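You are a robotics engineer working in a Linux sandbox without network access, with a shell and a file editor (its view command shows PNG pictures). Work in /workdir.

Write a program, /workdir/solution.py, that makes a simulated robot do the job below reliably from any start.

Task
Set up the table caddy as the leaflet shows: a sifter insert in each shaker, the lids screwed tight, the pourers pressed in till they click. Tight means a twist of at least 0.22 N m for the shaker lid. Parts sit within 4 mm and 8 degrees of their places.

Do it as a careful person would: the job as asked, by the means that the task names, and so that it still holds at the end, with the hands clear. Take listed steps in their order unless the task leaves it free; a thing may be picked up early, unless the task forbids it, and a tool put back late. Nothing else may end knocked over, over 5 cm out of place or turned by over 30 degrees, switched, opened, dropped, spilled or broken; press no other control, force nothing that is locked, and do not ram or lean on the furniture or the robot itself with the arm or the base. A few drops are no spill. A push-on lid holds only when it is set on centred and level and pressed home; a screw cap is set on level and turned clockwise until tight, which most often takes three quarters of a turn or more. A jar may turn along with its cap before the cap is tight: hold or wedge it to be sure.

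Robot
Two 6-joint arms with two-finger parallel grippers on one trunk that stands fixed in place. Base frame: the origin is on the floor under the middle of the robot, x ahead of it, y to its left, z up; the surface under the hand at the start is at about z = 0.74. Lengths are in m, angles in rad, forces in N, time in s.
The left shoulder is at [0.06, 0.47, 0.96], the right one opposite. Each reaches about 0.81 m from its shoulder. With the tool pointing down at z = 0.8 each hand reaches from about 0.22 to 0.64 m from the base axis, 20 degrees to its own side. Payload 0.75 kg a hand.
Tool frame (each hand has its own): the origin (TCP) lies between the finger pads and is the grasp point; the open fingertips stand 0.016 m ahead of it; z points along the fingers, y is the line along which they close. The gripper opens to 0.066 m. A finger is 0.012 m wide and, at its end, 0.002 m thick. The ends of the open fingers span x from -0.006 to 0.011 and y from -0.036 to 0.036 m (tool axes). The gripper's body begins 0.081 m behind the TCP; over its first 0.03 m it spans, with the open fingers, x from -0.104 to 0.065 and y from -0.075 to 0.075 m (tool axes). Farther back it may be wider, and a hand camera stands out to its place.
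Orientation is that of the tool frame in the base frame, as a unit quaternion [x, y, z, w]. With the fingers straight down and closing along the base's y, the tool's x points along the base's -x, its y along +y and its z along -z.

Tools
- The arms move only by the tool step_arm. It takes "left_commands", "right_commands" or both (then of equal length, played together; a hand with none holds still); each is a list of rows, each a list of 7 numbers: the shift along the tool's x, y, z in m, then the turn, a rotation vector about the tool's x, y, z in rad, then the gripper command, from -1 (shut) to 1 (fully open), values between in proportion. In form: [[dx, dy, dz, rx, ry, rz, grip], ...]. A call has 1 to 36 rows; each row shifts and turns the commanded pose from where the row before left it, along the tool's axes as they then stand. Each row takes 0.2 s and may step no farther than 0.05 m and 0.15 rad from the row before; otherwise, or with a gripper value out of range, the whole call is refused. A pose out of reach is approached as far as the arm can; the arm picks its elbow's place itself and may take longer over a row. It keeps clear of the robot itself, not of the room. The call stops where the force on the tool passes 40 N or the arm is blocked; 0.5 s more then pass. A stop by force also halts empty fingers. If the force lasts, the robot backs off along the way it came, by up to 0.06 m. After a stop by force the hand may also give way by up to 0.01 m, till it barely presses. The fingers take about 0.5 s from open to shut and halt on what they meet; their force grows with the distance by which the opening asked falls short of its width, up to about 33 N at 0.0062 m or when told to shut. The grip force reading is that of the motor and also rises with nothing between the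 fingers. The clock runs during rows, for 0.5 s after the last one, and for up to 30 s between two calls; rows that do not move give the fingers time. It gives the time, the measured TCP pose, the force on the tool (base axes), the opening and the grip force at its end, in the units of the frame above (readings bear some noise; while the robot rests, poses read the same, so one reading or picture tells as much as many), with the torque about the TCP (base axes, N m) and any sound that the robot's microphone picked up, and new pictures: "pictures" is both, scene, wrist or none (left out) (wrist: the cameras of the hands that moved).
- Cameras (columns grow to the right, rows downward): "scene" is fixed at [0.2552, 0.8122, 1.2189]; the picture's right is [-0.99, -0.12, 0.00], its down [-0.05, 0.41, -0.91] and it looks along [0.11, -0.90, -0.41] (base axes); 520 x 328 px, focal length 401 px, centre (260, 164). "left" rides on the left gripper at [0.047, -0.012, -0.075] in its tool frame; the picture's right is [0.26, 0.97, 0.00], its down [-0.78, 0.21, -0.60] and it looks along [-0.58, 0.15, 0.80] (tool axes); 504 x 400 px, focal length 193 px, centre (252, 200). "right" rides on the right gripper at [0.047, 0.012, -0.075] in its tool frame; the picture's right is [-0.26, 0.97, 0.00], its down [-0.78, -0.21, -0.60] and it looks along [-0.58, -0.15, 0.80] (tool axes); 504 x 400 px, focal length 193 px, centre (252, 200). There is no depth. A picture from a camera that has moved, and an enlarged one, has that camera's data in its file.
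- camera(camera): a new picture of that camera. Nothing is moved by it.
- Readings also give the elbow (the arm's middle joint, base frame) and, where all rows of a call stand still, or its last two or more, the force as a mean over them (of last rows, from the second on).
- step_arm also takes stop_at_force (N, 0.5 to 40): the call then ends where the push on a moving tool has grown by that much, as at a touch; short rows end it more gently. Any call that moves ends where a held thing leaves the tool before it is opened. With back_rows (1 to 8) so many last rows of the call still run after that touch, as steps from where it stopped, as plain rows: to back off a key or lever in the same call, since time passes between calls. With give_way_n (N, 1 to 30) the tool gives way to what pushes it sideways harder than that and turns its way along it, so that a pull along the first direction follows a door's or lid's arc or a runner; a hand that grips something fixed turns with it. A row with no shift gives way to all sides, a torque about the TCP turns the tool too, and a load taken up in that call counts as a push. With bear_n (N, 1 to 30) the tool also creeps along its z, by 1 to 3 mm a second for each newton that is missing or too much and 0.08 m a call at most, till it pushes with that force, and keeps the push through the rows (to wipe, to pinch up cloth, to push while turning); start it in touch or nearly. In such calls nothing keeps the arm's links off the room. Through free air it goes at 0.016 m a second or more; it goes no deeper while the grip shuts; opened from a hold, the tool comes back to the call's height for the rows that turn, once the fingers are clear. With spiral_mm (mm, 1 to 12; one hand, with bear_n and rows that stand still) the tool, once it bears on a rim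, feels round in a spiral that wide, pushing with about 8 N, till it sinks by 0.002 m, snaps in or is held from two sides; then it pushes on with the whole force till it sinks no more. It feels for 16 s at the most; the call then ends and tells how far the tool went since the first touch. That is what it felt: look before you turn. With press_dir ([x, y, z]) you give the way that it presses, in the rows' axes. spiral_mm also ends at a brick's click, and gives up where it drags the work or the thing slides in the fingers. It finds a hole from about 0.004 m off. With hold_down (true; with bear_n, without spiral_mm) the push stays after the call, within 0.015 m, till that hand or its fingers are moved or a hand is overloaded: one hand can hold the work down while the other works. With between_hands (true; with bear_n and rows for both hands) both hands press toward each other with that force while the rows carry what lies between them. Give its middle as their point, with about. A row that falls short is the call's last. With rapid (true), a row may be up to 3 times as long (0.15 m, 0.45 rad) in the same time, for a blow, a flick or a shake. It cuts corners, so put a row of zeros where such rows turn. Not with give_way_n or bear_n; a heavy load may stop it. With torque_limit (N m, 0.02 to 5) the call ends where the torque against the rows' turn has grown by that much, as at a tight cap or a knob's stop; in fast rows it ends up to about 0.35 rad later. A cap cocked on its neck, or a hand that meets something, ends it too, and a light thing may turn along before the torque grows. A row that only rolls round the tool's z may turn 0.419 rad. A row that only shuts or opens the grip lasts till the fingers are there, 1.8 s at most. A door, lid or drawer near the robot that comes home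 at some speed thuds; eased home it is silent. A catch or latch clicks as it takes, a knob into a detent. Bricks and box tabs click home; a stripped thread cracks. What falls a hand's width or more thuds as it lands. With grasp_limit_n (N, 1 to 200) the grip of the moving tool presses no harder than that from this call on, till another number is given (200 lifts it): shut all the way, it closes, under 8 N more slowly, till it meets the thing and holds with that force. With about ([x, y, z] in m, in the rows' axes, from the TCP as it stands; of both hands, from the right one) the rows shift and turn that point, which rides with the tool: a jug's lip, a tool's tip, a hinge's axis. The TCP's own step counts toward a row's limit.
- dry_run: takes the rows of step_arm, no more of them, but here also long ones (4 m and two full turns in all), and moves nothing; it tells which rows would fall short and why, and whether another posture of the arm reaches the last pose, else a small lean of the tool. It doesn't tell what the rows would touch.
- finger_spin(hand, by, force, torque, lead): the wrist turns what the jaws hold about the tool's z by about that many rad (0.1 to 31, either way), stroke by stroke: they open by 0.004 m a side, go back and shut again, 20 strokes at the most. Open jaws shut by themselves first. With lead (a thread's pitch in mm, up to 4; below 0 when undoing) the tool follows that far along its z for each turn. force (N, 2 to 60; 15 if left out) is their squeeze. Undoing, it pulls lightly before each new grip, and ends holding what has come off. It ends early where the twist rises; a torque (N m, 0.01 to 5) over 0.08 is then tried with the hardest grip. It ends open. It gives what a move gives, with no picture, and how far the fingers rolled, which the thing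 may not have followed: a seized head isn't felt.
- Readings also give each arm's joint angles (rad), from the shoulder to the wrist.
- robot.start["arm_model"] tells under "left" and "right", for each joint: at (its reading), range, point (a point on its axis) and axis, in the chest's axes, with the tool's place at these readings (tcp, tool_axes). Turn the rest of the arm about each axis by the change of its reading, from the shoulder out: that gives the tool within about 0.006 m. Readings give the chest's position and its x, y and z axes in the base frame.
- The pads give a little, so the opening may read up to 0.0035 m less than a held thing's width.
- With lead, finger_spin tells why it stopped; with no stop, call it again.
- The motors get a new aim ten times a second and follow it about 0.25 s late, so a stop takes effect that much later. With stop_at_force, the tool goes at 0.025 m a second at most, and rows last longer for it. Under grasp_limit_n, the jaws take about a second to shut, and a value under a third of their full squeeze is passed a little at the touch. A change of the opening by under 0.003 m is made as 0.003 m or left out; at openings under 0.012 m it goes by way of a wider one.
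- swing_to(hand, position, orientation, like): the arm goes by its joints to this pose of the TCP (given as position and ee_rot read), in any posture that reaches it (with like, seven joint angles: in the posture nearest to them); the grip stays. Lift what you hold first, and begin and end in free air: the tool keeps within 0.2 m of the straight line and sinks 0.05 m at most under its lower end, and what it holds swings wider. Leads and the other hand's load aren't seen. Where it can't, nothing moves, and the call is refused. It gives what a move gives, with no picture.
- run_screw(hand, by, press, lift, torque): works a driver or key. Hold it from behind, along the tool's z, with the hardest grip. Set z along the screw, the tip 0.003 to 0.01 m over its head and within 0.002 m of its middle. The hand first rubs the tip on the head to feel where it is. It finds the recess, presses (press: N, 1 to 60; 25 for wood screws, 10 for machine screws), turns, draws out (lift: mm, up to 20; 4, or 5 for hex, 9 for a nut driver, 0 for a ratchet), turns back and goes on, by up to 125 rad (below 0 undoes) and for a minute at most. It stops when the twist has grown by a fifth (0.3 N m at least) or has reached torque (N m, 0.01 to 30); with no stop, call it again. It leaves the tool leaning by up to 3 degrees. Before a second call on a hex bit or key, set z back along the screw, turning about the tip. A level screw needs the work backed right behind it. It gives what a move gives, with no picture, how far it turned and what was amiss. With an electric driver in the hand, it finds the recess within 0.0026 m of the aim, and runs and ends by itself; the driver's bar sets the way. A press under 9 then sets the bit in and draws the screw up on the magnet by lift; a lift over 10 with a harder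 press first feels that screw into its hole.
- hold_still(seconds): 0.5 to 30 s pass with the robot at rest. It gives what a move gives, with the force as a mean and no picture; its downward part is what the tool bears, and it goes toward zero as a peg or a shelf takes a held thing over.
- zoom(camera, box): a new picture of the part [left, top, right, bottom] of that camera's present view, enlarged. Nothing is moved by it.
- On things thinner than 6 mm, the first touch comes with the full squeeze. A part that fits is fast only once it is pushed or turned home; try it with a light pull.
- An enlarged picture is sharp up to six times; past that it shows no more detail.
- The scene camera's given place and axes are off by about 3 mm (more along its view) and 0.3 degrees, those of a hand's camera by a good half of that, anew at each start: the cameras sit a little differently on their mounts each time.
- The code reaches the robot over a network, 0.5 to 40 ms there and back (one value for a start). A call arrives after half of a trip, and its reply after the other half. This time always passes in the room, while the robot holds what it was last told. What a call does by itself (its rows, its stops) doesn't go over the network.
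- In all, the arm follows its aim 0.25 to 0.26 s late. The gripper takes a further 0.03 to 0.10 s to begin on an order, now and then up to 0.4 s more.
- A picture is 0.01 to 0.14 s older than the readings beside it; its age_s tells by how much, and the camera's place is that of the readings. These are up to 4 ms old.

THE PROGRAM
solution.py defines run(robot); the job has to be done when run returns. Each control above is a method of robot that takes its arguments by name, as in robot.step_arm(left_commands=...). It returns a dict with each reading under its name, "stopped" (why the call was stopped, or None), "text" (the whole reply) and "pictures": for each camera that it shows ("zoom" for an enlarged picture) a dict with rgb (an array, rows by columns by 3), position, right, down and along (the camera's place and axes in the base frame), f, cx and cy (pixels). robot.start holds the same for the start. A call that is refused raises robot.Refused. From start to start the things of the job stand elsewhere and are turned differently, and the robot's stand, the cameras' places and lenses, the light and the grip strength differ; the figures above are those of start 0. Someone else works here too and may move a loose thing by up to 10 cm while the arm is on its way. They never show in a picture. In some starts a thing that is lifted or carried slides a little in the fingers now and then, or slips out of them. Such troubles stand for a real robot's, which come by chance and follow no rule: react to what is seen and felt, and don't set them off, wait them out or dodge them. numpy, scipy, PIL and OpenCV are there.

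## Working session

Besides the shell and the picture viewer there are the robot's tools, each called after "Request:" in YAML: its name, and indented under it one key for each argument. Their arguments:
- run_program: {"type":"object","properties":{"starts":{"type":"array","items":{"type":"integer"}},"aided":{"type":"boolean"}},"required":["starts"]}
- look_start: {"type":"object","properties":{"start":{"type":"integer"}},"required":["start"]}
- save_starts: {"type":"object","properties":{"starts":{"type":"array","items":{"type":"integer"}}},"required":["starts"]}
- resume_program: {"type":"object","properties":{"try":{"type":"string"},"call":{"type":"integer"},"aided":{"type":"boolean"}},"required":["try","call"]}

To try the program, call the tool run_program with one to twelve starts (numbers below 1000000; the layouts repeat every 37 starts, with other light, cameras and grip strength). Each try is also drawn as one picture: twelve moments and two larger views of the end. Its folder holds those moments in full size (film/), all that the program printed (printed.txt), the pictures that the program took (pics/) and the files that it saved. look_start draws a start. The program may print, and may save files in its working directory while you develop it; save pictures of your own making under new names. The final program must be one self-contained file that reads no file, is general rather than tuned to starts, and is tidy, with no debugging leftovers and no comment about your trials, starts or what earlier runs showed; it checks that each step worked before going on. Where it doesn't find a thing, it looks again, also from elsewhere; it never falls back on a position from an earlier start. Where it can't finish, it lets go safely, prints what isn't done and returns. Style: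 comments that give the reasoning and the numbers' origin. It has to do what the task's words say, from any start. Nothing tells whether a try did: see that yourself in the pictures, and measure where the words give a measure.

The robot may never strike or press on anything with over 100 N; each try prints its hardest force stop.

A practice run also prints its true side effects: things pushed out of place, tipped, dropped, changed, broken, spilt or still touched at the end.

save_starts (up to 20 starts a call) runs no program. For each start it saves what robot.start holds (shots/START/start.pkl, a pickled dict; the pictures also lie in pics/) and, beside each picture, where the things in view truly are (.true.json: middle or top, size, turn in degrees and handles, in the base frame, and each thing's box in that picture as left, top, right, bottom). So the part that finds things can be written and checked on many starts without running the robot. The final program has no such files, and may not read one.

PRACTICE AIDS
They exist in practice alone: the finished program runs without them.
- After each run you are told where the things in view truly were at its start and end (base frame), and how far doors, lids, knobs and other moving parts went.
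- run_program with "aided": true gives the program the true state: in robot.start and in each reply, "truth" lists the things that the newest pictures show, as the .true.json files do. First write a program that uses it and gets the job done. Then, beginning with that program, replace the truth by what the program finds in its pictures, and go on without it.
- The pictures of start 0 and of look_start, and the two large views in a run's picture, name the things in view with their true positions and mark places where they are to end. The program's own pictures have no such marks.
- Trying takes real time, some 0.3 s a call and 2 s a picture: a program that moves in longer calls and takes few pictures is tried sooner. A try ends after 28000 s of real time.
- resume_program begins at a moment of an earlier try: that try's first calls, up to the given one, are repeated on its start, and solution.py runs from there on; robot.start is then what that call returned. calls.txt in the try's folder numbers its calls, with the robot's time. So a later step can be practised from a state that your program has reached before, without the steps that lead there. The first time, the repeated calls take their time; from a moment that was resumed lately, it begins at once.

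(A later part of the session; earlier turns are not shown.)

```bash
cd /workdir; cat src/55_*.py src/58_*.py src/60_*.py
```

```text
# ---------------------------------------------------------------- the kinds of parts

def tilted(angle, count):
    """Tipped by an angle towards each of several headings."""
    return [rot_z(a) @ rot_y(angle) for a in np.arange(count) * 2 * np.pi / count]


def turned(period, count):
    return [rot_z(a) for a in np.arange(count) * period / count]


def sketch(edges, count=48):
    """A few pieces that stand for them all in a first, wide search."""
    edges = [e for e in edges if e[5] != "glass" and (not e[4].any() or e[4][2] == 1)]
    total = np.cumsum([e[6] for e in edges])
    picked = np.unique(np.searchsorted(total, (np.arange(count) + 0.5) / count * total[-1]))
    return [(*edges[k][:6], total[-1] / len(picked)) for k in picked]


class Kind:
    """solids: (outline, from, to) in mm, which together hold the part.
    period: the turn about z after which it is the same again; 0 for a round part.
    key: a paint that few other things have. stances: the ways it may stand or lie.
    sure: a match that only the true part reaches; other places stay under 0.7 of it."""

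    def __init__(self, name, edges, solids, period, key, stances, sure, sunk=22):
        self.name, self.period, self.key, self.stances, self.sure = name, period, key, stances, sure
        self.shape, self.sketch = Shape(edges), Shape(sketch(edges))
        # What still shows once it is in its place.
        self.seated = Shape([e for e in edges if e[0][2] > sunk])
        self.solids = [np.vstack([level(outline, z0), level(outline, z1)]) / 1000 for outline, z0, z1 in solids]
        self.hull = np.vstack(self.solids)
        self.height = self.hull[:, 2].max()
        self.middle = UP * self.height / 2
        self.radius = norm(self.hull - self.middle).max()


# A bottle is square with cut corners. It stands, lies on a side, or lies on a cut corner.
BODY = np.array([(22.5, 17.5), (17.5, 22.5), (-17.5, 22.5), (-22.5, 17.5)])
BODY = np.vstack([BODY, -BODY])
BOTTLE_STANCES = [turned(np.pi / 2, 6), tilted(np.pi / 2, 24), [R @ rot_z(np.pi / 4) for R in tilted(np.pi / 2, 24)]]


def shaker(name, label, contents):
    return Kind(name, bottle_edges(label, contents, 34.2, 21.3, 51.5, 65, 78, 19, 16),
                [(BODY, 0, 60), (ring(19, 12), 60, 78)], np.pi / 2, label, BOTTLE_STANCES, 0.4)


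def cruet(name, label, contents):
    return Kind(name, bottle_edges(label, contents, 63, 20.6, 79, 106, 122, 12.2, 8.7),
                [(BODY, 0, 90), (ring(19, 12), 90, 100), (ring(12.2, 12), 100, 122)], np.pi / 2, label,
                BOTTLE_STANCES, 0.4)


SHAKERS = [shaker("chilli flakes", "red", "flakes"), shaker("oregano", "green", "oregano"),
           shaker("cheese", "yellow", "cheese"), shaker("salt", "blue", "salt")]
CRUETS = [cruet("olive oil", "green", "olive"), cruet("chilli oil", "red", "red oil"),
          cruet("vinegar", "purple", "vinegar")]
# Lids and inserts that have slid off the board lean on its edge.
INSERT = Kind("insert", insert_edges(), [(ring(15, 12), 0, 7.4), (ring(18, 12), 7.4, 13)], 0, None,
              [[np.eye(3)], tilted(0.8, 12)], 0.55, 7)
LID = Kind("lid", lid_edges(), [(ring(23, 12), 0, 20)], 0, None, [[np.eye(3)], tilted(0.53, 12)], 0.65, -1)
POT = Kind("toothpicks", pot_edges(), [(ring(15, 12), 0, 44), (ring(12, 12), 44, 62)], 0, None,
           [[np.eye(3)], tilted(np.pi / 2, 18), tilted(0.55, 8)], 0.45)
CARD = Kind("card", card_edges(), [(SHEET, 0, 100)], np.pi, None,
            [[R @ rot_x(lean) for R in turned(np.pi, 18) for lean in (0, -0.08, 0.08)]], 0.3)
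POURER = Kind("pourer", pourer_edges(), [(ring(8.5, 12), 0, 18), (ring(12.1, 12), 18, 30), (ring(8, 8) + (3.5, 0), 30, 64)],
              2 * np.pi, None, [[np.eye(3)]], 0.45, 17)
WANTED = {**dict.fromkeys(SHAKERS + CRUETS, 1), LID: 4, INSERT: 4, POURER: 3, CARD: 1, POT: 1}
# In the hand, a pale wall is seen from close by and mirrors the board; toothpicks hide the pot's far rim.
HELD = {INSERT: Shape(tube(18, 7.4, 12.2, "mirror", 0.7, (True, False)) + disc(18, 12.6, "white")
                      + skyline(18.1, 12.6, "mirror", 0.7) + tube(15, 0.5, 7.4, "mirror", 0.7, (True, False))),
        POT: Shape(tube(15, 0, 42.5, "mirror", 1.0, (True, True)))}
CADDY, LEAFLET = Shape(caddy_edges()), Shape(leaflet_edges())
# ---------------------------------------------------------------- what stands where
TRAY_Z, TRAY_SIZE = 0.758, np.array([0.13, 0.195])
POCKET_DEPTH = 0.020
HOLDERS = {CARD: grid([-0.04, 0.04], [-0.011, 0.011], [0.012]), POURER: level(ring(0.012, 8), 0.018)}  # on the tray
MAP_CORNER, MAP_STEP, MAP_SHAPE = np.array([0.0, -0.9]), 0.003, (360, 600)
MARGINS = (0.002, 0.005, 0.010, 0.020)  # room kept to the side, from the least to the wanted


def past_edge(T, size, points):
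    """How far points lie outside a level oblong; below zero within it."""
    return (abs(apply(inv(T), points)[..., :2]) - size / 2).max(-1)


class Part:
    """A part of the job. `seat` is the place that it sits in; it is `done` once it stays there."""

    def __init__(self, kind, T):
        self.kind, self.pose, self.seat, self.done = kind, T, None, False
        self.turned, self.tight = 0.0, False  # for a lid
        self.failed = []  # tool poses at which taking it has gone wrong
        self.trusted = False  # whether a search has shown it where a close look did not

    @property
    def middle(self):
        return apply(self.pose, self.kind.middle)

    @property
    def shape(self):
        return self.kind.seated if self.seat else self.kind.shape

    @property
    def solids(self):
        return [apply(self.pose, s) for s in self.kind.solids]


class Seat:
    """A place that takes a part: a pocket of the caddy, or the top of what sits in the seat `below`."""

    def __init__(self, world, kind, below=None):
        self.world, self.kind, self.below = world, kind, below
        # How far the part's foot goes down past the mouth. A lid comes onto the insert's flange.
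        self.depth = {INSERT: 0.0074, LID: 0.0106, POURER: 0.0178}.get(kind, POCKET_DEPTH)
        if below is None:
            self.name, self.local = kind.name, pose([*PLACES[kind.name][:2], 0])
        else:
            self.name, self.local = below.name, shifted(below.local, UP * (below.kind.height - below.depth))

    @property
    def mouth(self):
        """The part's pose as its foot is about to go in."""
        return self.world.caddy @ self.local

    @property
    def pose(self):
        return shifted(self.mouth, -UP * self.depth)

    @property
    def occupant(self):
        return next((p for p in self.world.parts if p.seat is self), None)

    @property
    def under(self):
        return [] if self.below is None else [self.below.occupant] + self.below.under

    @property
    def filled(self):
        return self.occupant is not None and self.occupant.done

    @property
    def finished(self):
        return self.filled and (self.kind is not LID or self.occupant.tight)


class Heights:
    """How high the things reach over each spot of the table, widened by each of the MARGINS."""

    def __init__(self, solids, sill):
        self.sill = sill
        heights = np.zeros(MAP_SHAPE, np.float32)
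        for corners in sorted(solids, key=lambda s: s[:, 2].max()):
            cells = np.round(((corners[:, :2] - MAP_CORNER) / MAP_STEP - 0.5) * 16).astype(np.int32)
            cv2.fillConvexPoly(heights, cv2.convexHull(cells[:, ::-1].copy()), float(corners[:, 2].max()), shift=4)
        self.plain = heights.ravel()
        self.wide = []
        for margin in MARGINS:  # filling has already added half a cell
            n = int(margin / MAP_STEP)
            disc = norm(grid(span(n, 1), span(n, 1))) <= n + 0.3
            self.wide.append(cv2.dilate(heights, disc.reshape(2 * n + 1, -1).astype(np.uint8)).ravel())

    @staticmethod
    def cells(x, y):
        i = np.clip((x - MAP_CORNER[0]) / MAP_STEP, 0, MAP_SHAPE[0] - 1).astype(np.int32)
        j = np.clip((y - MAP_CORNER[1]) / MAP_STEP, 0, MAP_SHAPE[1] - 1).astype(np.int32)
        return i * MAP_SHAPE[1] + j

    def room(self, poses, points, spare=0.0):
        """How many of the MARGINS a body keeps at each pose; `spare` is its room beneath."""
        points = np.float32(np.c_[points, np.ones(len(points))].T)
        kept = np.zeros(len(poses), int)
        for k in range(0, len(poses), 1000):
            x, y, z = (np.float32(poses[k:k + 1000, axis]) @ points for axis in range(3))
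            z[(y < self.sill) & (abs(z - 1.017) < 0.035)] = 0  # the window's sill juts out of the wall
            cells, z = self.cells(x, y), z - np.float32(spare)
            kept[k:k + 1000] = sum((wide.take(cells) < z).all(1) for wide in self.wide)
        return kept


class World:
    """Poses of the board's top, the caddy, the tray and the leaflet; and the parts."""

    def __init__(self, board, caddy):
        self.board, self.caddy = board, caddy
        self.tray = self.leaflet = None
        self.first_caddy = caddy
        self.holders, self.parts = [], []  # holders: (kind, the pose of a part that stands in it)
        self.doubts = []  # blocks in which a lost part may stand
        shakers, cruets = ([Seat(self, kind) for kind in kinds] for kinds in (SHAKERS, CRUETS))
        inserts = [Seat(self, INSERT, seat) for seat in shakers]
        # The leaflet's steps, in its order.
        self.steps = [shakers, inserts, [Seat(self, LID, seat) for seat in inserts], [Seat(self, POT)],
                      [Seat(self, CARD)], cruets, [Seat(self, POURER, seat) for seat in cruets]]

    def move_caddy(self, T):
        """It stays level on the board, and takes its parts along."""
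        T = flat_pose(*T[:2, 3], heading(T[:, 0]), CADDY_Z)
        for part in self.parts:
            if self.on_caddy(part.pose):
                part.pose = T @ inv(self.caddy) @ part.pose
        self.caddy = T

    def on_caddy(self, T):
        return past_edge(self.caddy, CADDY_SIZE, T[:3, 3]) < -0.003

    def of(self, *kinds):
        return [p for p in self.parts if p.kind in kinds]

    @property
    def lacking(self):
        return [kind for kind, count in WANTED.items() if len(self.of(kind)) < count]

    def is_free(self, name):
        return not any(p.seat and p.seat.name == name for p in self.parts)

    def caddy_solid(self, top=0.0):
        return apply(self.caddy, grid([-0.145, 0.145], [-0.08, 0.08], [BOARD_Z - CADDY_Z, top]))

    def furniture(self):
        """The room's measures are counted from the board's middle, as pictures of it give them."""
        solids = [apply(self.board, s) for s in (
            grid([-0.21, 1], [-1, 1], [TABLE_Z - BOARD_Z]),
            grid([-0.16, 0.16], [-0.44, 0.44], [0]),
            grid([-1, 1], [-1, -0.6], [2]),  # the wall
            grid([0.05, 0.35], [0.54, 0.85], [0.06]))]  # the towel
        solids.append(grid([0, 0.13], [-0.3, 0.3], [2]))  # the robot's own trunk
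        if self.tray is not None:
            solids.append(apply(self.tray, grid(*np.outer(TRAY_SIZE / 2, [-1, 1]), [0])))
        if self.leaflet is not None:  # as steps, and as a block over its stand
            solids += [apply(self.leaflet, grid([x - 0.005, 0.22], [-0.212, 0.212], [1.73 * x + 0.003]))
                       for x in np.arange(1, 31) / 200]
        return solids + [apply(T, HOLDERS[kind]) for kind, T in self.holders] + self.doubts

    def heights(self, *without, caddy_top=0.0):
        return Heights(self.furniture() + [self.caddy_solid(caddy_top)]
                       + [s for p in self.parts if p not in without for s in p.solids], self.board[1, 3] - 0.545)
# ---------------------------------------------------------------- finding the parts
SEARCH_STEP = 0.007
FIXED = 1e-4  # a sigma that holds an unknown in its place


def tilt_play(kind, T):
    """How far a resting part may tilt about the base's x and y: the card about its foot, since its
    holder is wider than itself, and other parts only where they lean on something."""
    free = abs(T[:2, 0]).round() if kind is CARD else np.full(2, 0.1 < abs(T[2, 2]) < 0.99)
    return np.maximum(0.08 * free, FIXED)


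def resting(kind, R, places):
    """Poses with the part's middle over these places (x, y, level), its lowest point on the level."""
    poses = np.tile(pose(R=R), (len(places), 1, 1))
    poses[:, :3, 3] = places - np.r_[(R @ kind.middle)[:2], (kind.hull @ R[2]).min()]
    return poses


def paint_maps(views, paint):
    for v in views:
        like = likeness(v.small - v.kin.cast, *paint_table([paint])[:5]) * v.free[::4, ::4]
        n = int(0.05 * v.f) | 1  # about a bottle's width, from a survey's distance
        yield np.minimum(cv2.blur(like, (n, n)), 0.04)


def hide(views, solids):
    """Takes what is already known out of the pictures, so that it is not found again as something else."""
    for v in views:
        for corners in solids:
            if (apply(inv(v.T), corners)[:, 2] > 0.02).all():
                cv2.fillConvexPoly(v.free, cv2.convexHull(np.round(v.project(corners)).astype(np.int32)), 0)


def table_cells(board):
    """Places on the board and on the table round it, from its front edge and the wall on."""
    return apply(board, grid(np.arange(-0.21, 0.39, SEARCH_STEP), np.arange(-0.6, 0.6, SEARCH_STEP), [0])) * [1, 1, 0]


def keyed(kind, views, cells, area):
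    """The cells, of this many m2, in whose neighbourhood the views show most of a kind's key paint."""
    middles, votes = cells + UP * (BOARD_Z + 0.03), 0
    chosen = sharpest(views, middles, 8)
    for v, patch, used in zip(views, paint_maps(views, kind.key), chosen):
        votes = votes + used * sample(patch, v.project(middles) / 4)
    return cells[np.argsort(-votes / (chosen.sum(0) + 0.5))[:int(area / SEARCH_STEP ** 2)]]


def places_for(kind, stance, world, cells):
    """The cells where a part may rest in this stance, each with the height of what bears it."""
    board, tray = past_edge(world.board, BOARD_SIZE, cells), past_edge(world.tray, TRAY_SIZE, cells)
    upright = stance[0][2, 2]
    if kind in (CARD, POURER) and upright > 0.99:  # these stand only in their holders
        return cells[tray < 0] + UP * TRAY_Z
    if kind in (LID, INSERT) and 0.1 < upright < 0.99:
        return cells[abs(board - 0.005) < 0.012] + UP * TABLE_Z
    rim = 0.012 if kind is INSERT else 0  # the tray's white corners would pass for inserts
    return np.vstack([cells[tray < -rim] + UP * TRAY_Z, cells[(board < 0.005) & (tray > rim)] + UP * BOARD_Z,
                      cells[board > 0] + UP * TABLE_Z])


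def shows_holes(views, T):
    """From 0 to 1: how plainly an insert's seven holes show, each darker than the face round it."""
    holes = level(np.vstack([[0, 0], ring(8, 6)]), 12.6) / 1000
    face = level(np.vstack([ring(4.2, 6), ring(8, 12)[1::2], ring(14, 6)]), 12.6) / 1000
    best = 0.0
    for v, R in itertools.product(views, turned(np.pi / 3, 6)):
        if unit(apply(inv(T), v.eye))[2] > 0.4 and v.sees(apply(T, face)).all():
            dark, light = (v.colours(v.project(apply(T, points @ R)))[:, 2] for points in (holes, face))
            best = max(best, np.sort(light)[3] - dark.max())
    return min(best / 0.1, 1)


def shows_picks(views, T):
    """From -0.4 to 0.6: how plainly a pot's top shows the fine stripes of toothpicks."""
    middle, stripes = apply(T, UP * 0.053), []
    for v in views:
        uv = v.project(middle) + grid(span(0.009, 0.001), span(0.009, 0.001)) / v.pixel_size(middle)
        if sample(v.free, uv, True).mean() > 0.9:
            light = v.colours(uv)[:, 2].reshape(19, 19)
            stripes.append(np.median(abs(light - cv2.blur(light, (5, 5)))))
    return min(np.median(stripes) / 0.05, 1) - 0.4 if stripes else 0.0


def polish(kind, views, T, far, turn, step):
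    """The best pose on a fine grid near T, then fitted to the edges; and its match."""
    middle = apply(T, kind.middle)
    views = [v for v, good in zip(views, sharpest(views, middle[None], 8)) if good[0]]
    if not views:
        return 0.0, T
    shifts = grid(span(far, step), span(far, step), [0])
    poses = np.vstack([np.tile(pose(middle, rot_z(yaw)) @ pose(-middle) @ T, (len(shifts), 1, 1)) for yaw in span(turn, 0.08)])
    poses[:, :3, 3] += np.tile(shifts, (len(poses) // len(shifts), 1))
    T = poses[kind.shape.match(views, poses, 1.3 * step).argmax()]
    tilt = tilt_play(kind, T)
    T = kind.shape.fit(views, T, [0.004, 0.004, 0.0004 if kind is CARD else 0.002, *tilt, 0.06 if turn else FIXED])
    match = kind.shape.match(views, T[None], 0.002)[0] * (0.93 if tilt.max() > FIXED else 1)  # a leaning part fits more easily
    detail = {INSERT: shows_holes, POT: shows_picks}.get(kind)  # white and steel have a faint outline
    return match + (0.2 * detail(views, T) if detail else 0), T


def sightings(kind, stance, views, places, count):
    """The best few places for one stance, as (match, pose)."""
    if not len(places):
        return []
    poses = np.vstack([resting(kind, R, places) for R in stance])
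    poses = poses[np.argsort(-kind.sketch.match(views, poses, 0.004, 4))[:150 * count]]
    scores = kind.shape.match(views, poses, 0.004)
    middles = poses[:, :3, :3] @ kind.middle + poses[:, :3, 3]
    # A standing pourer's heading shows only in its thin spout, which the wide search cannot see.
    found, turn = [], 0.16 if len(stance) > 1 else np.pi if kind is POURER else 0
    for _ in range(count):
        k = scores.argmax()
        if scores[k] > 0.1:
            found.append(polish(kind, views, poses[k], 0.005, turn, 0.0025))
        scores[norm(middles - middles[k]) < 0.025] = 0
    return found


def look_round(kind, views, world, middle, far):
    """The best (match, pose) in any stance within `far` of a place."""
    cells = grid(span(far, SEARCH_STEP), span(far, SEARCH_STEP), [0]) + middle * [1, 1, 0]
    found = [f for stance in kind.stances
             for f in sightings(kind, stance, views, places_for(kind, stance, world, cells), 1)]
    return max(found, key=lambda f: f[0], default=(0.0, None))


def right_way_round(kind, views, world, match, T):
    """A lying part looks much the same turned about its label, or about the middle of its wall.
    What has toppled off the board most often points away from it."""
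    if abs(T[2, 2]) > 0.1:
        return match, T
    plain = kind.shape.paints == (kind.key or "mirror")
    centre = apply(T, kind.shape.points[plain].mean(0))
    other = polish(kind, views, pose(centre, rot_z(np.pi)) @ pose(-centre) @ T, 0.005, 0.08, 0.0025)
    outward = np.diff(past_edge(world.board, BOARD_SIZE, centre + np.outer([0, 0.01], T[:3, 2])))[0] / 0.01
    keep = match + 0.1 * outward * (T[2, 3] < BOARD_Z + 0.016) > other[0]
    return max(match, other[0]), T if keep else other[1]


def find_tray(views, world):
    """The tray is the one large patch on the board that is neither yellow nor wood."""
    grey = from_above(views, [~np.logical_or(*board_and_wood(v)) for v in views], TRAY_Z)
    cells = level(TABLE_CORNER + 0.004 * np.argwhere(grey >= 0), 0)
    grey *= (past_edge(world.board, BOARD_SIZE, cells) < -0.01).reshape(grey.shape)
    tray = best_box(grey, TRAY_SIZE, span(np.pi / 2, 0.04))
    return None if tray is None else flat_pose(*tray, TRAY_Z)


def find_leaflet(views, world):
    """It stands behind the board and faces the robot."""
    poses = np.array([world.board @ flat_pose(*t, TABLE_Z - BOARD_Z)
                      for t in grid(np.arange(0.16, 0.3, 0.008), span(0.2, 0.008), span(0.24, 0.04))])
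    return LEAFLET.fit(views, poses[LEAFLET.match(views, poses, 0.006).argmax()],
                       [0.005, 0.005, FIXED, FIXED, FIXED, 0.03], (0.006, 0.003))


def find_parts(views, world, near=None, far=0.0, share=1.0):
    """Adds the parts that the world still lacks, if they reach this share of a sure match.
    Returns faint sightings of any not found.

    Standing parts on the board come first, being quick to find; the search widens for the rest."""
    views = [v.copy() for v in views]
    hide(views, [world.caddy_solid()] + [s for p in world.parts for s in p.solids]
         + [apply(world.leaflet, on_leaflet(-212, 212, 0, 303) / 1000)])
    cells, faint = table_cells(world.board), []
    if near is not None:
        cells = cells[norm(cells[:, :2] - near[:2]) < far]
    for wide in (False, True):
        for kind, count in WANTED.items():
            missing = count - len(world.of(kind))
            if not missing:
                continue
            some = cells if wide else cells[past_edge(world.board, BOARD_SIZE, cells) < 0.01]
            some = keyed(kind, views, some, 0.06) if kind.key and len(some) else some
            seen = [f for stance in kind.stances[:None if wide else 1]
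                    for f in sightings(kind, stance, views, places_for(kind, stance, world, some), missing + 1)]
            for match, T in sorted(seen, key=lambda f: -f[0]):
                middle = apply(T, kind.middle)
                if not missing or match < 0.5 * kind.sure or not any(v.sees(middle) for v in views):
                    continue
                match, T = right_way_round(kind, views, world, *max(
                    polish(kind, views, T, 0, 0, 0.002), look_round(kind, views, world, middle, 0.007), key=lambda f: f[0]))
                if match > kind.sure * (share if wide else 1):
                    world.parts.append(Part(kind, T))
                    world.parts[-1].match = match  #D
                    hide(views, world.parts[-1].solids)
                    missing -= 1
                elif wide:
                    faint.append((match / kind.sure, kind, middle))
    return sorted((f for f in faint if f[1] in world.lacking), key=lambda f: -f[0])
```

```bash
cd /workdir; cat src/61_*.py src/62_*.py src/63_*.py
```

```text
# ---------------------------------------------------------------- close looks at known things

def without_nearer(view, parts, middle=None):
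    """A copy of a view less the parts that stand nearer than a place, or less all of them."""
    view = view.copy()
    limit = np.inf if middle is None else norm(middle - view.eye) - 1e-4
    hide([view], [s for p in parts if norm(p.middle - view.eye) < limit for s in p.solids])
    return view


def agreement(members, moves, straddle):
    """From 0 to 1 for each move: how well the members (shape, pose, view) show after it."""
    good, seen = np.hstack([sum(np.array(shape.evidence(view, np.float32(some @ T), straddle)) for shape, T, view in members)
                            for some in np.array_split(moves, len(moves) // 600 + 1)])
    return good / (seen + 0.02)


def locate(members, middle, search, sigma):
    """Tries a grid of shifts and turns as wide as `search`, then fits. Returns the match and the move."""
    twists = grid(*(span(far, step) for far, step in zip(search, [0.0025] * 3 + [0.05] * 3)))
    moves = pose(middle + twists[:, :3], Rotation.from_rotvec(twists[:, 3:]).as_matrix()) @ pose(-middle)
    scores = agreement(members, moves, 0.003) * (1 - 0.002 * norm(twists / sigma) ** 2)
    move = fit_edges(members, middle, sigma, x=twists[scores.argmax()])
    return agreement(members, move[None], 0.002)[0], move


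def locate_part(world, part, views):
    """A part that rests on something. Returns the match and its pose."""
    views = [without_nearer(v, world.parts, part.middle) for v in views]
    turns, tilt = bool(part.kind.period) or part.pose[2, 2] < 0.99, tilt_play(part.kind, part.pose)
    match, move = locate([(part.shape, part.pose, v) for v in views], part.middle,
                         [0.0075, 0.0075, 0, *tilt * (part.kind is CARD), 0.15 * turns],
                         [0.004, 0.004, 0.0005 if part.kind is CARD else 0.001, *tilt, 0.08 if turns else FIXED])
    return match, move @ part.pose


def locate_held(arm, view):
    """The pads fix a part across the fingers, but it may slide and pivot between them. That is rare,
    and edges behind it can mislead, so the farther it would have gone, the better it has to match.
    Returns the match and the tool's pose in the part's frame."""
    kind, T = arm.load.kind, inv(arm.hold)
    shape = HELD.get(kind, kind.shape)
    if kind is POURER:  # its rubber gives
        shape = shape.squeezed(T[1, :3], min(arm.gap / arm.width, 1))
    pads = pose(UP * PAD, rot_y(np.arctan2(T[0, 2], T[2, 2])))  # with z along the part
    view, T = view.copy(), inv(pads) @ T
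    view.T = inv(arm.pose @ pads) @ view.T
    pivot = 0.6 if kind in SHAKERS + CRUETS else 0.15  # only a bottle is heavy enough to swing far
    twists = grid(span(0.01, 0.002), [0], span(0.012, 0.002), [0], span(pivot, 0.05), [0])
    moves = pose(twists[:, :3], rot_y(twists[:, 4]))
    unusual = np.log1p(norm(twists / [0.0025, 1, 0.0025, 1, 0.05, 1]) ** 2)
    good, seen = shape.evidence(view, np.float32(moves @ T), 0.002)
    match = good / (np.maximum(seen, seen[unusual.argmin()]) + 0.02)  # showing less is no merit
    plain = match > max(0.45, 2 * match[unusual < 1.4].max())
    k = np.where(plain | (unusual < 2.5), match - 0.07 * unusual, -1).argmax()
    slid = unusual[k] > 1.4
    T = moves[k] @ T if slid else T
    T = fit_edges([(shape, T, view)], np.zeros(3),
                  [0.0015, 0.001, 0.0015, 0.012, 0.04 if slid else 0.015, 0.05 if kind is POURER else 0.012]) @ T
    return agreement([(shape, T, view)], np.eye(4)[None], 0.002)[0], inv(pads @ T)


def locate_caddy(world, views, middle):
    """The caddy with all that sits in it. Returns the match and its pose as these views have it;
    its height and tilt take up what error the arm still has in this posture."""
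    members = [(CADDY, world.caddy, without_nearer(v, world.parts)) for v in views]
    members += [(p.shape, p.pose, without_nearer(v, world.parts, p.middle)) for v in views for p in world.parts if p.done]
    match, move = locate(members, middle, [0.005, 0.005, 0, 0, 0, 0.05], [0.004, 0.004, 0.0012, 0.006, 0.006, 0.03])
    return match, move @ world.caddy


def find_caddy(world, views, middle):
    """For a caddy that may have slid by 0.1 m and turned. Returns the match and its pose.
    A shift by one pocket looks much alike, so the best few places are compared with its parts in it."""
    last = world.caddy
    tries = grid(span(0.11, 0.005), span(0.11, 0.005), span(0.4, 0.05))
    poses = pose(last[:3, 3] + tries * [1, 1, 0], rot_z(tries[:, 2] + heading(last[:, 0])))
    scores, found = CADDY.match(views, poses, 0.005), []
    for _ in range(3):
        k = scores.argmax()
        world.move_caddy(poses[k])
        found.append(locate_caddy(world, views, middle))
        scores[norm(tries - tries[k]) < 0.06] = 0
    world.move_caddy(last)
    return max(found, key=lambda f: f[0])


def seating_error(world, part, views):
    """The match of a part in its seat, and the twist from where it belongs to where it is."""
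    members = [(part.shape, part.pose, without_nearer(v, world.parts, part.middle)) for v in views]
    match, move = locate(members, part.middle, [0, 0, 0.005, 0, 0, 0], [0.002, 0.002, 0.004, 0.08, 0.08, 0.08 if part.kind.period else FIXED])
    return match, between(pose(part.middle), move @ pose(part.middle))
# ---------------------------------------------------------------- the hand and its grasps
PAD = 0.012  # the pads grip best this far ahead of the TCP
STAND_OFF = 0.075  # the hand looks at a part from this far back along its fingers


def wire_box(x, y, z, step=0.016):
    """Points along the edges of a box."""
    axes = [np.linspace(a, b, int((b - a) / step) + 2) for a, b in (x, y, z)]
    points = grid(*axes)
    return points[sum(np.isin(points[:, k], axes[k][[0, -1]]) for k in range(3)) > 1]


# Rail, camera, the housing opposite and the wrist, in tool axes, from pictures of the gripper.
HAND_BODY = np.vstack([wire_box((-0.024, 0.024), (-0.076, 0.076), (-0.09, -0.056)),
                       wire_box((0.035, 0.068), (-0.026, 0.026), (-0.10, -0.064)),
                       wire_box((-0.108, -0.03), (-0.028, 0.028), (-0.146, -0.086), 0.025),
                       wire_box((-0.033, 0.033), (-0.033, 0.033), (-0.23, -0.11), 0.04)])
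FOREARM_BODY = np.array([(x, y, z) for x in np.arange(-0.27, 0, 0.03) for y in (-0.04, 0, 0.04) for z in (-0.07, 0.04)])


def hand_points(gap):
    """The hand as points. A finger widens and thickens from its tip to its root."""
    z = np.array([0.016, 0.010, 0.003, -0.005, -0.014, -0.024, -0.036, -0.05])
    half, thick = 0.0068 + 0.19 * (0.016 - z), 0.0025 + 0.53 * (0.016 - z)
    return np.vstack([np.c_[half * a, side * (gap / 2 + thick * b), z] for side in (1, -1)
                      for a, b in ((-1, 0), (1, 0), (-0.85, 1), (0, 1), (0.85, 1))] + [HAND_BODY])


def body_points(kind):
    """A part as points, a centimetre or two apart."""
    return np.vstack([np.linspace(*np.split(s, 2), int(np.ptp(s[:, 2]) / 0.015) + 2).reshape(-1, 3) for s in kind.solids])


def backed(T, by):
    """Tool poses drawn back along the fingers."""
    return T @ pose(-UP * by)


def grasp(z, yaw, lean):
    """The tool in a part's frame: its pads level with each other at height z, its fingers leaning."""
    return backed(pose(UP * z, tool_axes(yaw, lean, yaw)), PAD)


def pierces(kind, points):
    """Whether any of each set of points (..., n, 3), in the part's frame, lies within the part."""
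    hit = False
    for solid in kind.solids:
        outline = solid[:len(solid) // 2]
        normals = np.cross(unit(np.roll(outline, -1, 0) - outline), UP)
        inside = (points @ normals.T - (outline * normals).sum(1)).max(-1) < 0.001
        hit = hit | (inside & (points[..., 2] > solid[0, 2] - 0.003) & (points[..., 2] < solid[-1, 2] + 0.003)).any(-1)
    return hit


class Grasps:
    """The ways to hold one kind of part. `poses` has a row for each, with all its equal turns.

    bands: (height of the pads, width there, headings, cost)."""

    def __init__(self, kind, bands, most_lean):
        turns = [pose(R=R) for R in (turned(2 * np.pi, round(2 * np.pi / kind.period)) if kind.period else turned(2 * np.pi, 24))]
        poses, self.width, self.cost = [], [], []
        for z, width, yaws, cost in bands:
            for yaw, lean in itertools.product(yaws, span(most_lean, 0.15)):
                # The insert's flange is only just thicker than the fingertips' corners reach down.
                G = grasp(z + (0.006 * abs(np.sin(lean)) if kind is INSERT else 0), yaw, lean)
                if not pierces(kind, np.array([apply(backed(G, b), hand_points(width + 0.004)) for b in (0, 0.02)])).any():
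                    poses.append(turns @ G)
                    self.width.append(width)
                    # A slight lean with the camera beneath gives the best view.
                    self.cost.append(cost + 0.8 * abs(lean - 0.25) + 0.3 * (lean < 0))
        self.poses, self.width, self.cost = np.array(poses), np.array(self.width), np.array(self.cost)
        # At a seat, a hand that leans far sees little, and its camera comes close to the neighbours.
        self.seat_cost = 10 * np.maximum(np.arccos(-self.poses[:, 0, 2, 2].clip(-1, 1)) - 0.6, 0)


def bottle_grasps(kind, heights, neck_z, neck):
    """By two sides, by two cut corners, or by the neck. Low grips are only for moving it about."""
    return Grasps(kind, [(z, 0.045, [0], cost) for z, cost in heights]
                  + [(z, 0.0566, [np.pi / 4], cost + 1.5) for z, cost in heights]
                  + [(neck_z, neck, np.arange(4) * np.pi / 8, 1.5)], 2.7)


GRASPS = {
    **dict.fromkeys(SHAKERS, bottle_grasps(SHAKERS[0], [(0.044, 0), (0.032, 0.3), (0.016, 0.8), (0.009, 2.5)], 0.071, 0.038)),
    **dict.fromkeys(CRUETS, bottle_grasps(CRUETS[0], [(0.073, 0), (0.056, 0.2), (0.038, 0.4), (0.018, 1), (0.01, 2.5)], 0.113, 0.0244)),
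    INSERT: Grasps(INSERT, [(0.009, 0.036, [0], 0)], 1.5),
    LID: Grasps(LID, [(0.012, 0.046, [0], 0)], 1.5),
    POT: Grasps(POT, [(0.035, 0.03, [0], 0), (0.018, 0.03, [0], 0.5), (0.04, 0.03, [0], 1)], 2.7),
    CARD: Grasps(CARD, [(0.075, 0.002, [0], 0), (0.088, 0.002, [0], 1)], 1.2),
    POURER: Grasps(POURER, [(0.024, 0.0242, np.arange(24) * np.pi / 12, 0)], 1.35),
}


def opening_for(width):
    return np.clip(width + 0.014, 0.026, FULL_GAP)


def grips(kind, width, gap):
    """Whether this gap is right for a grip. The pads give by 3.5 mm, a pourer's rubber by 9 mm more."""
    return max(width - (0.012 if kind is POURER else 0.0045), NO_GAP) < gap < width + 0.003


# What it costs to keep none, one, ... or all of the MARGINS.
CRAMPED = np.array([np.inf, 4.0, 1.5, 0.5, 0.0])
# Within EASE of its range's end a joint costs more and more: a stretched arm is soft and
# inexact, and a straight wrist makes the two rolls whirl.
EASE, STRAIN = np.array([0.2, 0.15, 0.6, 0.6, 0.4, 0.35]), np.array([2, 2, 4, 2, 3, 3])


def strain(arm, poses):
    q = arm.inverse(poses) - arm.errors[:6]
    slack = np.nan_to_num(np.minimum(q - JOINT_LOW, JOINT_HIGH - q), nan=-1)
    return np.where((slack > 0).all(-1), np.clip(1 - slack / EASE, 0, 1) ** 2 @ STRAIN, np.inf)


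def effort(arm, heights, poses, gap, backs=(0,)):
    """The cost of having the tool at each pose, and at these distances back from it."""
    cost = np.maximum(strain(arm, poses), strain(arm, backed(poses, backs[-1])))
    kept = np.full(len(poses), len(MARGINS)) * np.isfinite(cost)
    for back in backs:
        k = np.flatnonzero(kept)
        kept[k] = np.minimum(kept[k], heights.room(backed(poses[k], back), hand_points(gap), 0.002))
    k = np.flatnonzero(kept)
    kept[k] = np.minimum(kept[k], heights.room(arm.links(arm.inverse(poses[k]))[0], FOREARM_BODY, 0.005))
    return cost + CRAMPED[kept]


def grasp_efforts(arms, heights, kind, poses, backs=(0, 0.02, 0.045, STAND_OFF), wider=0.0):
    """The cost for each pose of a part, arm, grasp and turn of that grasp."""
    grasps = GRASPS[kind]
    cost = np.full((len(poses), len(arms)) + grasps.poses.shape[:2], np.inf, np.float32)
    for a, arm in enumerate(arms):
        for width in np.unique(grasps.width):
            g = np.flatnonzero(grasps.width == width)
            for k in range(0, len(poses), 16):
                tools = poses[k:k + 16, None, None] @ grasps.poses[g]
                some = np.full(tools.shape[:3], np.inf)
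                down = tools[..., 2, 2] < 0.1
                some[down] = effort(arm, heights, tools[down], opening_for(width + wider), backs)
                cost[k:k + 16, a, g] = some
    return cost


def cheapest(cost):
    """Of each grasp's turns: the least cost, and which turn has it."""
    return cost.min(-1), cost.argmin(-1)
# ---------------------------------------------------------------- ways through the air
# What a second of travel costs beyond itself while it keeps none, one, ... or all of the MARGINS.
RISK = np.array([300, 40, 12, 3, 0])
# A joint's change counts as this many seconds for each rad, at the speed of Arm.travel.
PACE = np.array([2.7, 2.5, 2.0, 1.0, 1.3, 1.3])


def side_pose(arm, x, y, z, yaw=0.0, lean=0.0, towards=0.0):
    """A pose of the right hand, y counted outward; for the left hand, its mirror image."""
    return pose([x, -arm.side * y, z], tool_axes(arm.side * yaw, lean, arm.side * towards))


def route(arm, heights, start, goal, body):
    """The poses to travel through, each with the speed on the way to it. They are chosen from
    poses above the two ends; a stretched arm can only rise if it also draws in."""
    poses = [start, goal, side_pose(arm, 0.36, 0.25, 1.1)]
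    for T in (start, goal):
        inward = unit((arm.shoulder - T[:3, 3]) * [1, 1, 0])
        poses += [shifted(T, rise * (UP + k * inward)) for rise in (0.035, 0.08, 0.14, 0.21) for k in (0, 0.6, 1.4)]
    poses = np.array(poses)
    poses = poses[np.isfinite(strain(arm, poses)) | (np.arange(len(poses)) < 2)]
    q = arm.inverse(poses)
    cost = norm((q[:, None] - q) * PACE) + 0.8  # each call ends with a pause
    risks = {}
    while True:  # only the stretches of the best way so far are checked
        before, way = dijkstra(cost, indices=1, return_predecessors=True)[1], [0]
        while way[-1] != 1:
            way.append(before[way[-1]])
        stretches = list(zip(way, way[1:]))
        if all(s in risks for s in stretches):
            return [(poses[j], 0.4 if risks[i, j] else 1.0) for i, j in stretches]
        for i, j in set(stretches) - set(risks):
            forearms, tools = arm.links(np.linspace(q[i], q[j], int(10 * cost[i, j]))[1:-1])
            kept = np.minimum(heights.room(tools, body, 0.015), heights.room(forearms, FOREARM_BODY, 0.015))
            risks[i, j] = risks[j, i] = RISK[kept].mean() * (cost[i, j] - 0.8)
            cost[i, j] = cost[j, i] = cost[i, j] + risks[i, j]


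def viewpoints(arms, heights, target, count, distance=0.2):
    """A few (arm, tool pose) from which a place shows clear of things and fingers, from different sides."""
    ray = unit(np.array([-0.15, 0, 1]))  # in tool axes: in the upper half of the picture
    R = np.array([tool_axes(towards + turn, lean, towards) for towards in np.arange(12) * np.pi / 6
                  for lean in (0.1, 0.35, 0.65) for turn in (0, 0.8, -0.8, 1.6, -1.6, np.pi)] * 3)
    far = np.repeat(distance * np.array([0.8, 1.1, 1.5]), len(R) // 3)
    looks = R @ ray
    sight = target - looks[:, None] * np.linspace(0.035, far, 20).T[..., None]
    blocked = (heights.plain[heights.cells(sight[..., 0], sight[..., 1])] > sight[..., 2]).any(1)
    poses = np.array([pose(target - looks * far[:, None] - R @ arm.mount[:3, 3], R) for arm in arms])
    cost = np.array([effort(arm, heights, T, FULL_GAP, (-0.03, 0)) for arm, T in zip(arms, poses)])
    cost += 8 * blocked + 2 * far / distance
    chosen = []
    while len(chosen) < count and np.isfinite(cost.min()):
        a, k = np.unravel_index(cost.argmin(), cost.shape)
        chosen.append((arms[a], poses[a, k]))
        cost += 6 * np.exp(-(norm(looks - looks[k]) / 0.5) ** 2)
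        cost[a] -= 0.5  # a change of arms takes time
    return sorted(chosen, key=lambda c: c[0].name)
```

```bash
cd /workdir; cat src/64_*.py
```

```text
# ---------------------------------------------------------------- planning
REGRASP = 4.0  # the cost of setting a part down on its way, to take it again
# How the open hand may come to a part: how far out of square, how much wider than usual, and the cost.
# Only a lying bottle is taken out of square, by two sides; it rolls as the pads close.
APPROACHES = np.array([(0, 0, 0), (0, -0.007, 3), (0.35, 0.01, 2), (-0.35, 0.01, 2)])
LID_OPENING = 0.056  # the lid is 0.046 wide


def free_spots(heights, radius, count):
    """Places on the board with nothing within a radius: roomy ones, and spread all over it."""
    clear = (abs(heights.plain - BOARD_Z) < 0.001).reshape(MAP_SHAPE)
    room = cv2.distanceTransform(clear.astype(np.uint8), cv2.DIST_L2, 5) * MAP_STEP
    places = level(MAP_CORNER + (np.argwhere(room > radius) + 0.5) * MAP_STEP, BOARD_Z)
    room, apart, spots = room[room > radius], np.full(len(places), 0.1), []
    while len(spots) < count and apart.max(initial=0) > 0.03:
        spots.append(places[(apart * np.minimum(room, 0.07) * (apart > 0.03)).argmax()])
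        apart = np.minimum(apart, norm(places - spots[-1]))
    return np.array(spots).reshape(-1, 3)


def put_downs(world, heights, kind, stance=None):
    """Poses in which a part can wait, upright unless a stance is given. Small parts can also wait on
    the caddy, which often takes up all the room that both hands reach."""
    pockets = [world.caddy @ pose([*PLACES[k.name][:2], -POCKET_DEPTH]) for k in CRUETS if world.is_free(k.name)]
    upright, more = stance is None, []
    if kind is CARD and upright:  # from corner to corner of a pocket, leaning on its rim
        poses = [T @ pose(R=R @ rot_z(np.pi / 4) @ rot_x(0.19)) for T in pockets for R in turned(2 * np.pi, 4)]
        return np.reshape(poses, (-1, 4, 4))
    if kind is POURER and upright:
        poses = [T @ pose(R=R) for k, T in world.holders if k is POURER for R in turned(2 * np.pi, 12)
                 if all(norm(p.pose[:3, 3] - T[:3, 3]) > 0.015 for p in world.of(POURER))]
        return np.reshape(poses, (-1, 4, 4))
    if kind is POT and upright:
        more = pockets
    if kind in (LID, INSERT) and upright:  # where the walls between the pockets meet the back wall
        more = [world.caddy @ pose([x, 0.06, 0]) for x in (-0.07, 0, 0.07)]
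    stance = turned(kind.period or 1, 4 if kind.period else 1) if upright else stance
    spots = free_spots(heights, norm(kind.hull[:, :2]).max() + 0.005, 40 if len(stance) == 1 else 20)
    poses = np.vstack([resting(kind, R, spots) for R in stance])
    poses = poses[[past_edge(world.board, BOARD_SIZE, apply(T, kind.hull)).max() < -0.006 for T in poses]]
    more = np.reshape(more, (-1, 4, 4))
    return np.vstack([poses[heights.room(poses, body_points(kind), -0.002) > 1],
                      more[heights.room(more, body_points(kind), -POCKET_DEPTH - 0.002) > 1]])


class Leg:
    """One carry: this arm takes the part by a grasp and brings it to a seat, or to a pose on the board."""

    def __init__(self, cost, part, arm, hold, approach, width, goal, seat):
        self.cost, self.part, self.arm, self.hold, self.width = cost, part, arm, hold, width
        self.goal, self.seat = goal, seat
        self.taking = pose(R=rot_z(approach[0])) @ hold  # the tool in the part's frame before the pads square it
        self.opening = opening_for(width + approach[1])


class Planner:
    """Finds the cheapest way for a part to a seat, with up to two stops on the way."""

    def __init__(self, world, arms):
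        self.world, self.arms, self.known = world, arms, {}

    def remember(self, key, compute):
            self.known[key] = compute()

    def taking(self, part):
        """For each arm and grasp: its cost, and the turn and the approach that have this cost."""
        def compute():
            heights, grasps = self.world.heights(part, *(part.seat.under if part.seat else [])), GRASPS[part.kind]
            cost = []
            for roll, wider, extra in APPROACHES[:4 if part.kind.key and abs(part.pose[2, 2]) < 0.3 else 2]:
                T = part.pose @ pose(R=rot_z(roll))
                some, tools = grasp_efforts(self.arms, heights, part.kind, T[None], wider=wider)[0], T @ grasps.poses
                some[:, (grasps.width != 0.045) & (roll != 0)] = np.inf
                for failed in part.failed:  # try another way than one that went wrong
                    some += 3 * np.exp(-norm(tools[..., :3, :3] - failed[:3, :3]).sum(-1))
                lever = norm((backed(tools, -PAD)[..., :3, 3] - apply(T, 0.85 * part.kind.middle))[..., :2])
                cost.append(some + extra + 8 * (lever > 0.047))  # a cruet that lies would pivot about its neck
            cost = np.array(cost)
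            return cost.min((0, 3)) + grasps.cost, cost.min(0).argmin(-1), APPROACHES[cost.min(3).argmin(0)]
        return self.remember(part, compute)

    def seat_efforts(self, seat, heights, turn=np.eye(4)):
        """The hand needs room at the seat, and also while the part is tipped on its way in."""
        cost = grasp_efforts(self.arms, heights, seat.kind, (seat.pose @ turn)[None])[0]
        for a, arm in enumerate(self.arms):
            T = tipped(seat, arm, rise=-EASING[seat.kind][3]) @ turn
            cost[a] = np.maximum(cost[a], grasp_efforts([arm], heights, seat.kind, T[None], backs=(0,))[0, 0])
        return cost + GRASPS[seat.kind].seat_cost[:, None]

    def seating(self, seat, *others):
        """With `others`, as it will be once those seats are filled."""
        def compute():
            extra = [Part(s.kind, s.pose) for s in others]
            self.world.parts += extra
            heights = self.world.heights(*seat.under)
            del self.world.parts[len(self.world.parts) - len(extra):]
            return cheapest(self.seat_efforts(seat, heights))
        return self.remember((seat, others), compute)

    def least(self, seat, *others):
        return (self.seating(seat, *others)[0] + GRASPS[seat.kind].cost).min()

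    def stops(self, part, seats):
        """Poses to set a part down at, the seat of each if any, and their grasps' costs and turns."""
        kind, lying = part.kind, bool(abs(part.pose[2, 2]) < 0.3)
        leaning = bool(kind in (LID, INSERT) and part.pose[2, 2] < 0.8)
        rolled = bool(lying and kind.period == np.pi / 2 and abs(part.pose[2, :2]).min() > 0.4)

        def compute():
            heights, poses = self.world.heights(), []
            # A lying part may first have to be turned round, to be taken from its top end.
            # A flat one that leans far may be let go tilted, to rock back onto its foot.
            for stance in ([None] + lying * [[R @ rot_z(np.pi / 4 * rolled) for R in tilted(np.pi / 2, 12)]]
                           + leaning * [tilted(0.6, 6)]):
                poses += list(put_downs(self.world, heights, kind, stance))
            stops, cost = [(T, None) for T in poses], grasp_efforts(self.arms, heights, kind, np.reshape(poses, (-1, 4, 4)))
            for seat in seats if kind is POURER else []:  # it can wait loosely in any cruet, turned any way
                heights, turns = self.world.heights(*seat.under), [pose(R=R) for R in turned(2 * np.pi, 12)]
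                stops += [(seat.pose @ turn, seat) for turn in turns]
                cost = np.vstack([cost, [self.seat_efforts(seat, heights, turn) for turn in turns]])
            return stops, *cheapest(cost)
        return self.remember((id(GRASPS[kind]), lying, rolled, leaning), compute)

    def first_leg(self, part, seat, seats):
        """The first carry of the best way, with the whole way's cost; None if there is none."""
        grasps = GRASPS[part.kind]
        take, take_turn, approach = self.taking(part)
        put, put_turn = self.seating(seat)

        def leg(costs, turns, goal, to):
            a, g = np.unravel_index(costs.argmin(), costs.shape)
            hold = grasps.poses[g, take_turn[a, g]]
            # The part's frame is turned by one of its equal turns, so that the hold stays the same.
            return Leg(costs[a, g], part, self.arms[a], hold, approach[a, g], grasps.width[g],
                       goal @ grasps.poses[g, turns[a, g]] @ inv(hold), to)

        best = leg(take + put, put_turn, seat.pose, seat)
        if best.cost > REGRASP + 1 and np.isfinite(take.min() + put.min()):
            stops, cost, turn = self.stops(part, seats)
            if stops:
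                onward = (cost + grasps.cost + put).min((1, 2)) + REGRASP
                if ((take + cost).min((1, 2)) + onward).min() > 3 * REGRASP:
                    onward = np.minimum(onward, (cost + grasps.cost + (cost + onward[:, None, None]).min(0)).min((1, 2)) + REGRASP)
                total = take + cost + onward[:, None, None]
                k = total.min((1, 2)).argmin()
                best = min(best, leg(total[k], turn[k], *stops[k]), key=lambda leg: leg.cost)
        return best if np.isfinite(best.cost) else None

    def next_leg(self, pairs):
        """Of these (part, seat) pairs, the one to go on with: a cheap one, and before all one whose
        seat would be hard to get at once the others are filled."""
        seats = list(dict.fromkeys(seat for _, seat in pairs))
        empty = [s for s in seats if s.occupant is None]
        legs = []
        for part, seat in pairs:
            leg = self.first_leg(part, seat, empty) if seat.occupant in (None, part) else None
            if leg:
                now, last = self.least(seat), self.least(seat, *(s for s in empty if s is not seat))
                legs.append((min(leg.cost, 8) - 2 * min(last - now, 8) - 20 * bool(part.seat), leg))
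        return min(legs, key=lambda pair: pair[0], default=(0, None))[1]


# How a part is eased in: it is tipped, its lowest point dips into the mouth, slides to the
# mouth's wall, which centres it, and then it is set upright. The numbers are the distance of
# that point from the axis, the angle, how far inside the wall it dips, how deep, how far it is
# pushed past the wall, and how deep it is set upright. A lid goes over its neck, so its lowest
# point starts outside. A shaker rocks in its pocket, so its neck gives way to an insert.
EASING = {**dict.fromkeys(SHAKERS, (0.030, 0.15, 0.003, 0.003, 0.002, 0.006)),
          **dict.fromkeys(CRUETS, (0.030, 0.12, 0.003, 0.003, 0.002, 0.006)),
          POT: (0.015, 0.2, 0.003, 0.003, 0.002, 0.006), INSERT: (0.015, 0.27, 0.0035, 0.0035, 0.004, 0.004),
          LID: (0.020, 0.2, -0.002, 0.006, 0.0015, 0.009), CARD: (0.028, 0.25, 0.006, 0.008, 0.002, 0.008),
          POURER: (0.008, 0.15, 0.002, 0.002, 0.001, 0.005)}


def low_side(seat, arm):
    """A part is tipped towards the shoulder, since a soft arm that presses down drifts the other
    way; a bottle over its nearest corner, the card over its nearer end."""
    mouth = seat.mouth
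    turn = heading(arm.shoulder - mouth[:3, 3]) - heading(mouth[:, 0])
    if seat.kind.period == np.pi / 2:
        turn -= wrap(turn - np.pi / 4, np.pi / 2)
    elif seat.kind is CARD:
        turn -= wrap(turn, np.pi)
    return compass(heading(mouth[:, 0]) + turn)


def tipped(seat, arm, share=1.0, slide=0.0, rise=0.0, mouth=None):
    """The part's pose over its seat, tipped by a share of its angle, then slid and raised."""
    reach, angle = EASING[seat.kind][:2]
    mouth, side = seat.mouth if mouth is None else mouth, low_side(seat, arm)
    low = mouth[:3, 3] + side * reach
    return pose(low + side * slide + UP * rise, rot(np.cross(UP, side) * angle * share)) @ pose(-low) @ mouth


def twist_plan(world, arms, lid):
    """The arm and the run of tool poses, clockwise from above, for the strokes that turn a lid.
    A long run needs few strokes, and an upright hand turns by its wrist alone."""
    heights, best = world.heights(lid, *lid.seat.under), (np.inf, None, None)
    for arm, holds in itertools.product(arms, GRASPS[LID].poses[:, ::-1]):
        tools = lid.pose @ holds
        cost = effort(arm, heights, tools, LID_OPENING)
        cost[~(norm(arm.inverse(tools) - arm.inverse(np.roll(tools, 1, 0))) < 1)] = np.inf  # the wrist's range ends there
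        entry = effort(arm, heights, tools, LID_OPENING, (0.02, 0.045, STAND_OFF))
        for first, count in itertools.product(range(len(tools)), range(3, 11)):
            run = (first + np.arange(count)) % len(tools)
            total = cost[run].max() + entry[run].max() / 2 + 16 / (count - 1) + 2 * (1 + tools[0, 2, 2]) + holds[0, 2, 0] / 2
            if total < best[0]:
                best = total, arm, holds[run]
    return best[1:]


def seats_cost(world, arms, caddy):
    """What the empty seats will cost, each in its turn, with the caddy at this pose."""
    model, costs = World(world.board, caddy), []
    model.leaflet = world.leaflet
    for seats, real_seats in zip(model.steps, world.steps):
        costs += [Planner(model, arms).least(seat) for seat, real in zip(seats, real_seats) if not real.filled]
        for seat in seats:
            model.parts.append(Part(seat.kind, seat.pose))
            model.parts[-1].seat = seat
    return np.minimum(costs, 30)


def wall_grasp(world, arms, shift):
    """The cost, arm, tool pose and width for sliding the caddy by a wall between two empty pockets.
    The pull should pass near its middle, or it turns."""
    heights, best = world.heights(caddy_top=-POCKET_DEPTH), (np.inf, None, None, 0)
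    for one, other in itertools.combinations([k.name for k in SHAKERS + CRUETS if world.is_free(k.name)], 2):
        a, b = (apply(world.caddy, [*PLACES[name][:2], -0.009]) for name in (one, other))
        if norm(b - a) < 0.075:
            tools = np.array([pose((a + b) / 2) @ grasp(0, heading(b - a) + side * np.pi / 2, lean)
                              for side in (1, -1) for lean in span(0.6, 0.15)])
            lever = abs(np.cross((a + b) / 2 - world.caddy[:3, 3], unit(shift))[2])
            for arm in arms:
                cost = 60 * lever + 3 * (1 + tools[:, 2, 2]) + np.maximum(
                    *(effort(arm, heights, pose(by) @ tools, 0.04, (0, 0.03, STAND_OFF)) for by in (0 * shift, shift)))
                best = min(best, (cost.min(), arm, tools[cost.argmin()], norm(b - a) - PLACES[one][2]), key=lambda g: g[0])
    return best


def slide_plan(world, arms):
    """At the board's far edge some seats are out of easy reach. Returns the shift that helps most,
    and the grasp for it; or None. The caddy stays within 0.038 m of where it stood."""
    now = seats_cost(world, arms, world.caddy)
    if now.max(initial=0) < 6:
        return None
    heights, best, plan = world.heights(caddy_top=BOARD_Z - CADDY_Z), now.sum() - 4, None
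    foot = level(rectangle(0, 0, *CADDY_SIZE, 0.008)[0][:, :2], BOARD_Z - CADDY_Z + 0.003)
    for far, way in grid([0.025, 0.038], np.pi + span(1.2, 0.4)):
        shift = (world.first_caddy - world.caddy)[:3, 3] + far * compass(way)
        path = pose(np.outer(np.linspace(0.2, 1, 9), shift)) @ world.caddy
        if norm(shift) > 0.012 and heights.room(path, foot).min() > 0:
            cost, *hold = wall_grasp(world, arms, shift)
            if np.isfinite(cost):
                cost = cost / 2 + seats_cost(world, arms, path[-1]).sum()
                if cost < best:
                    best, plan = cost, (shift, *hold)
    return plan
```

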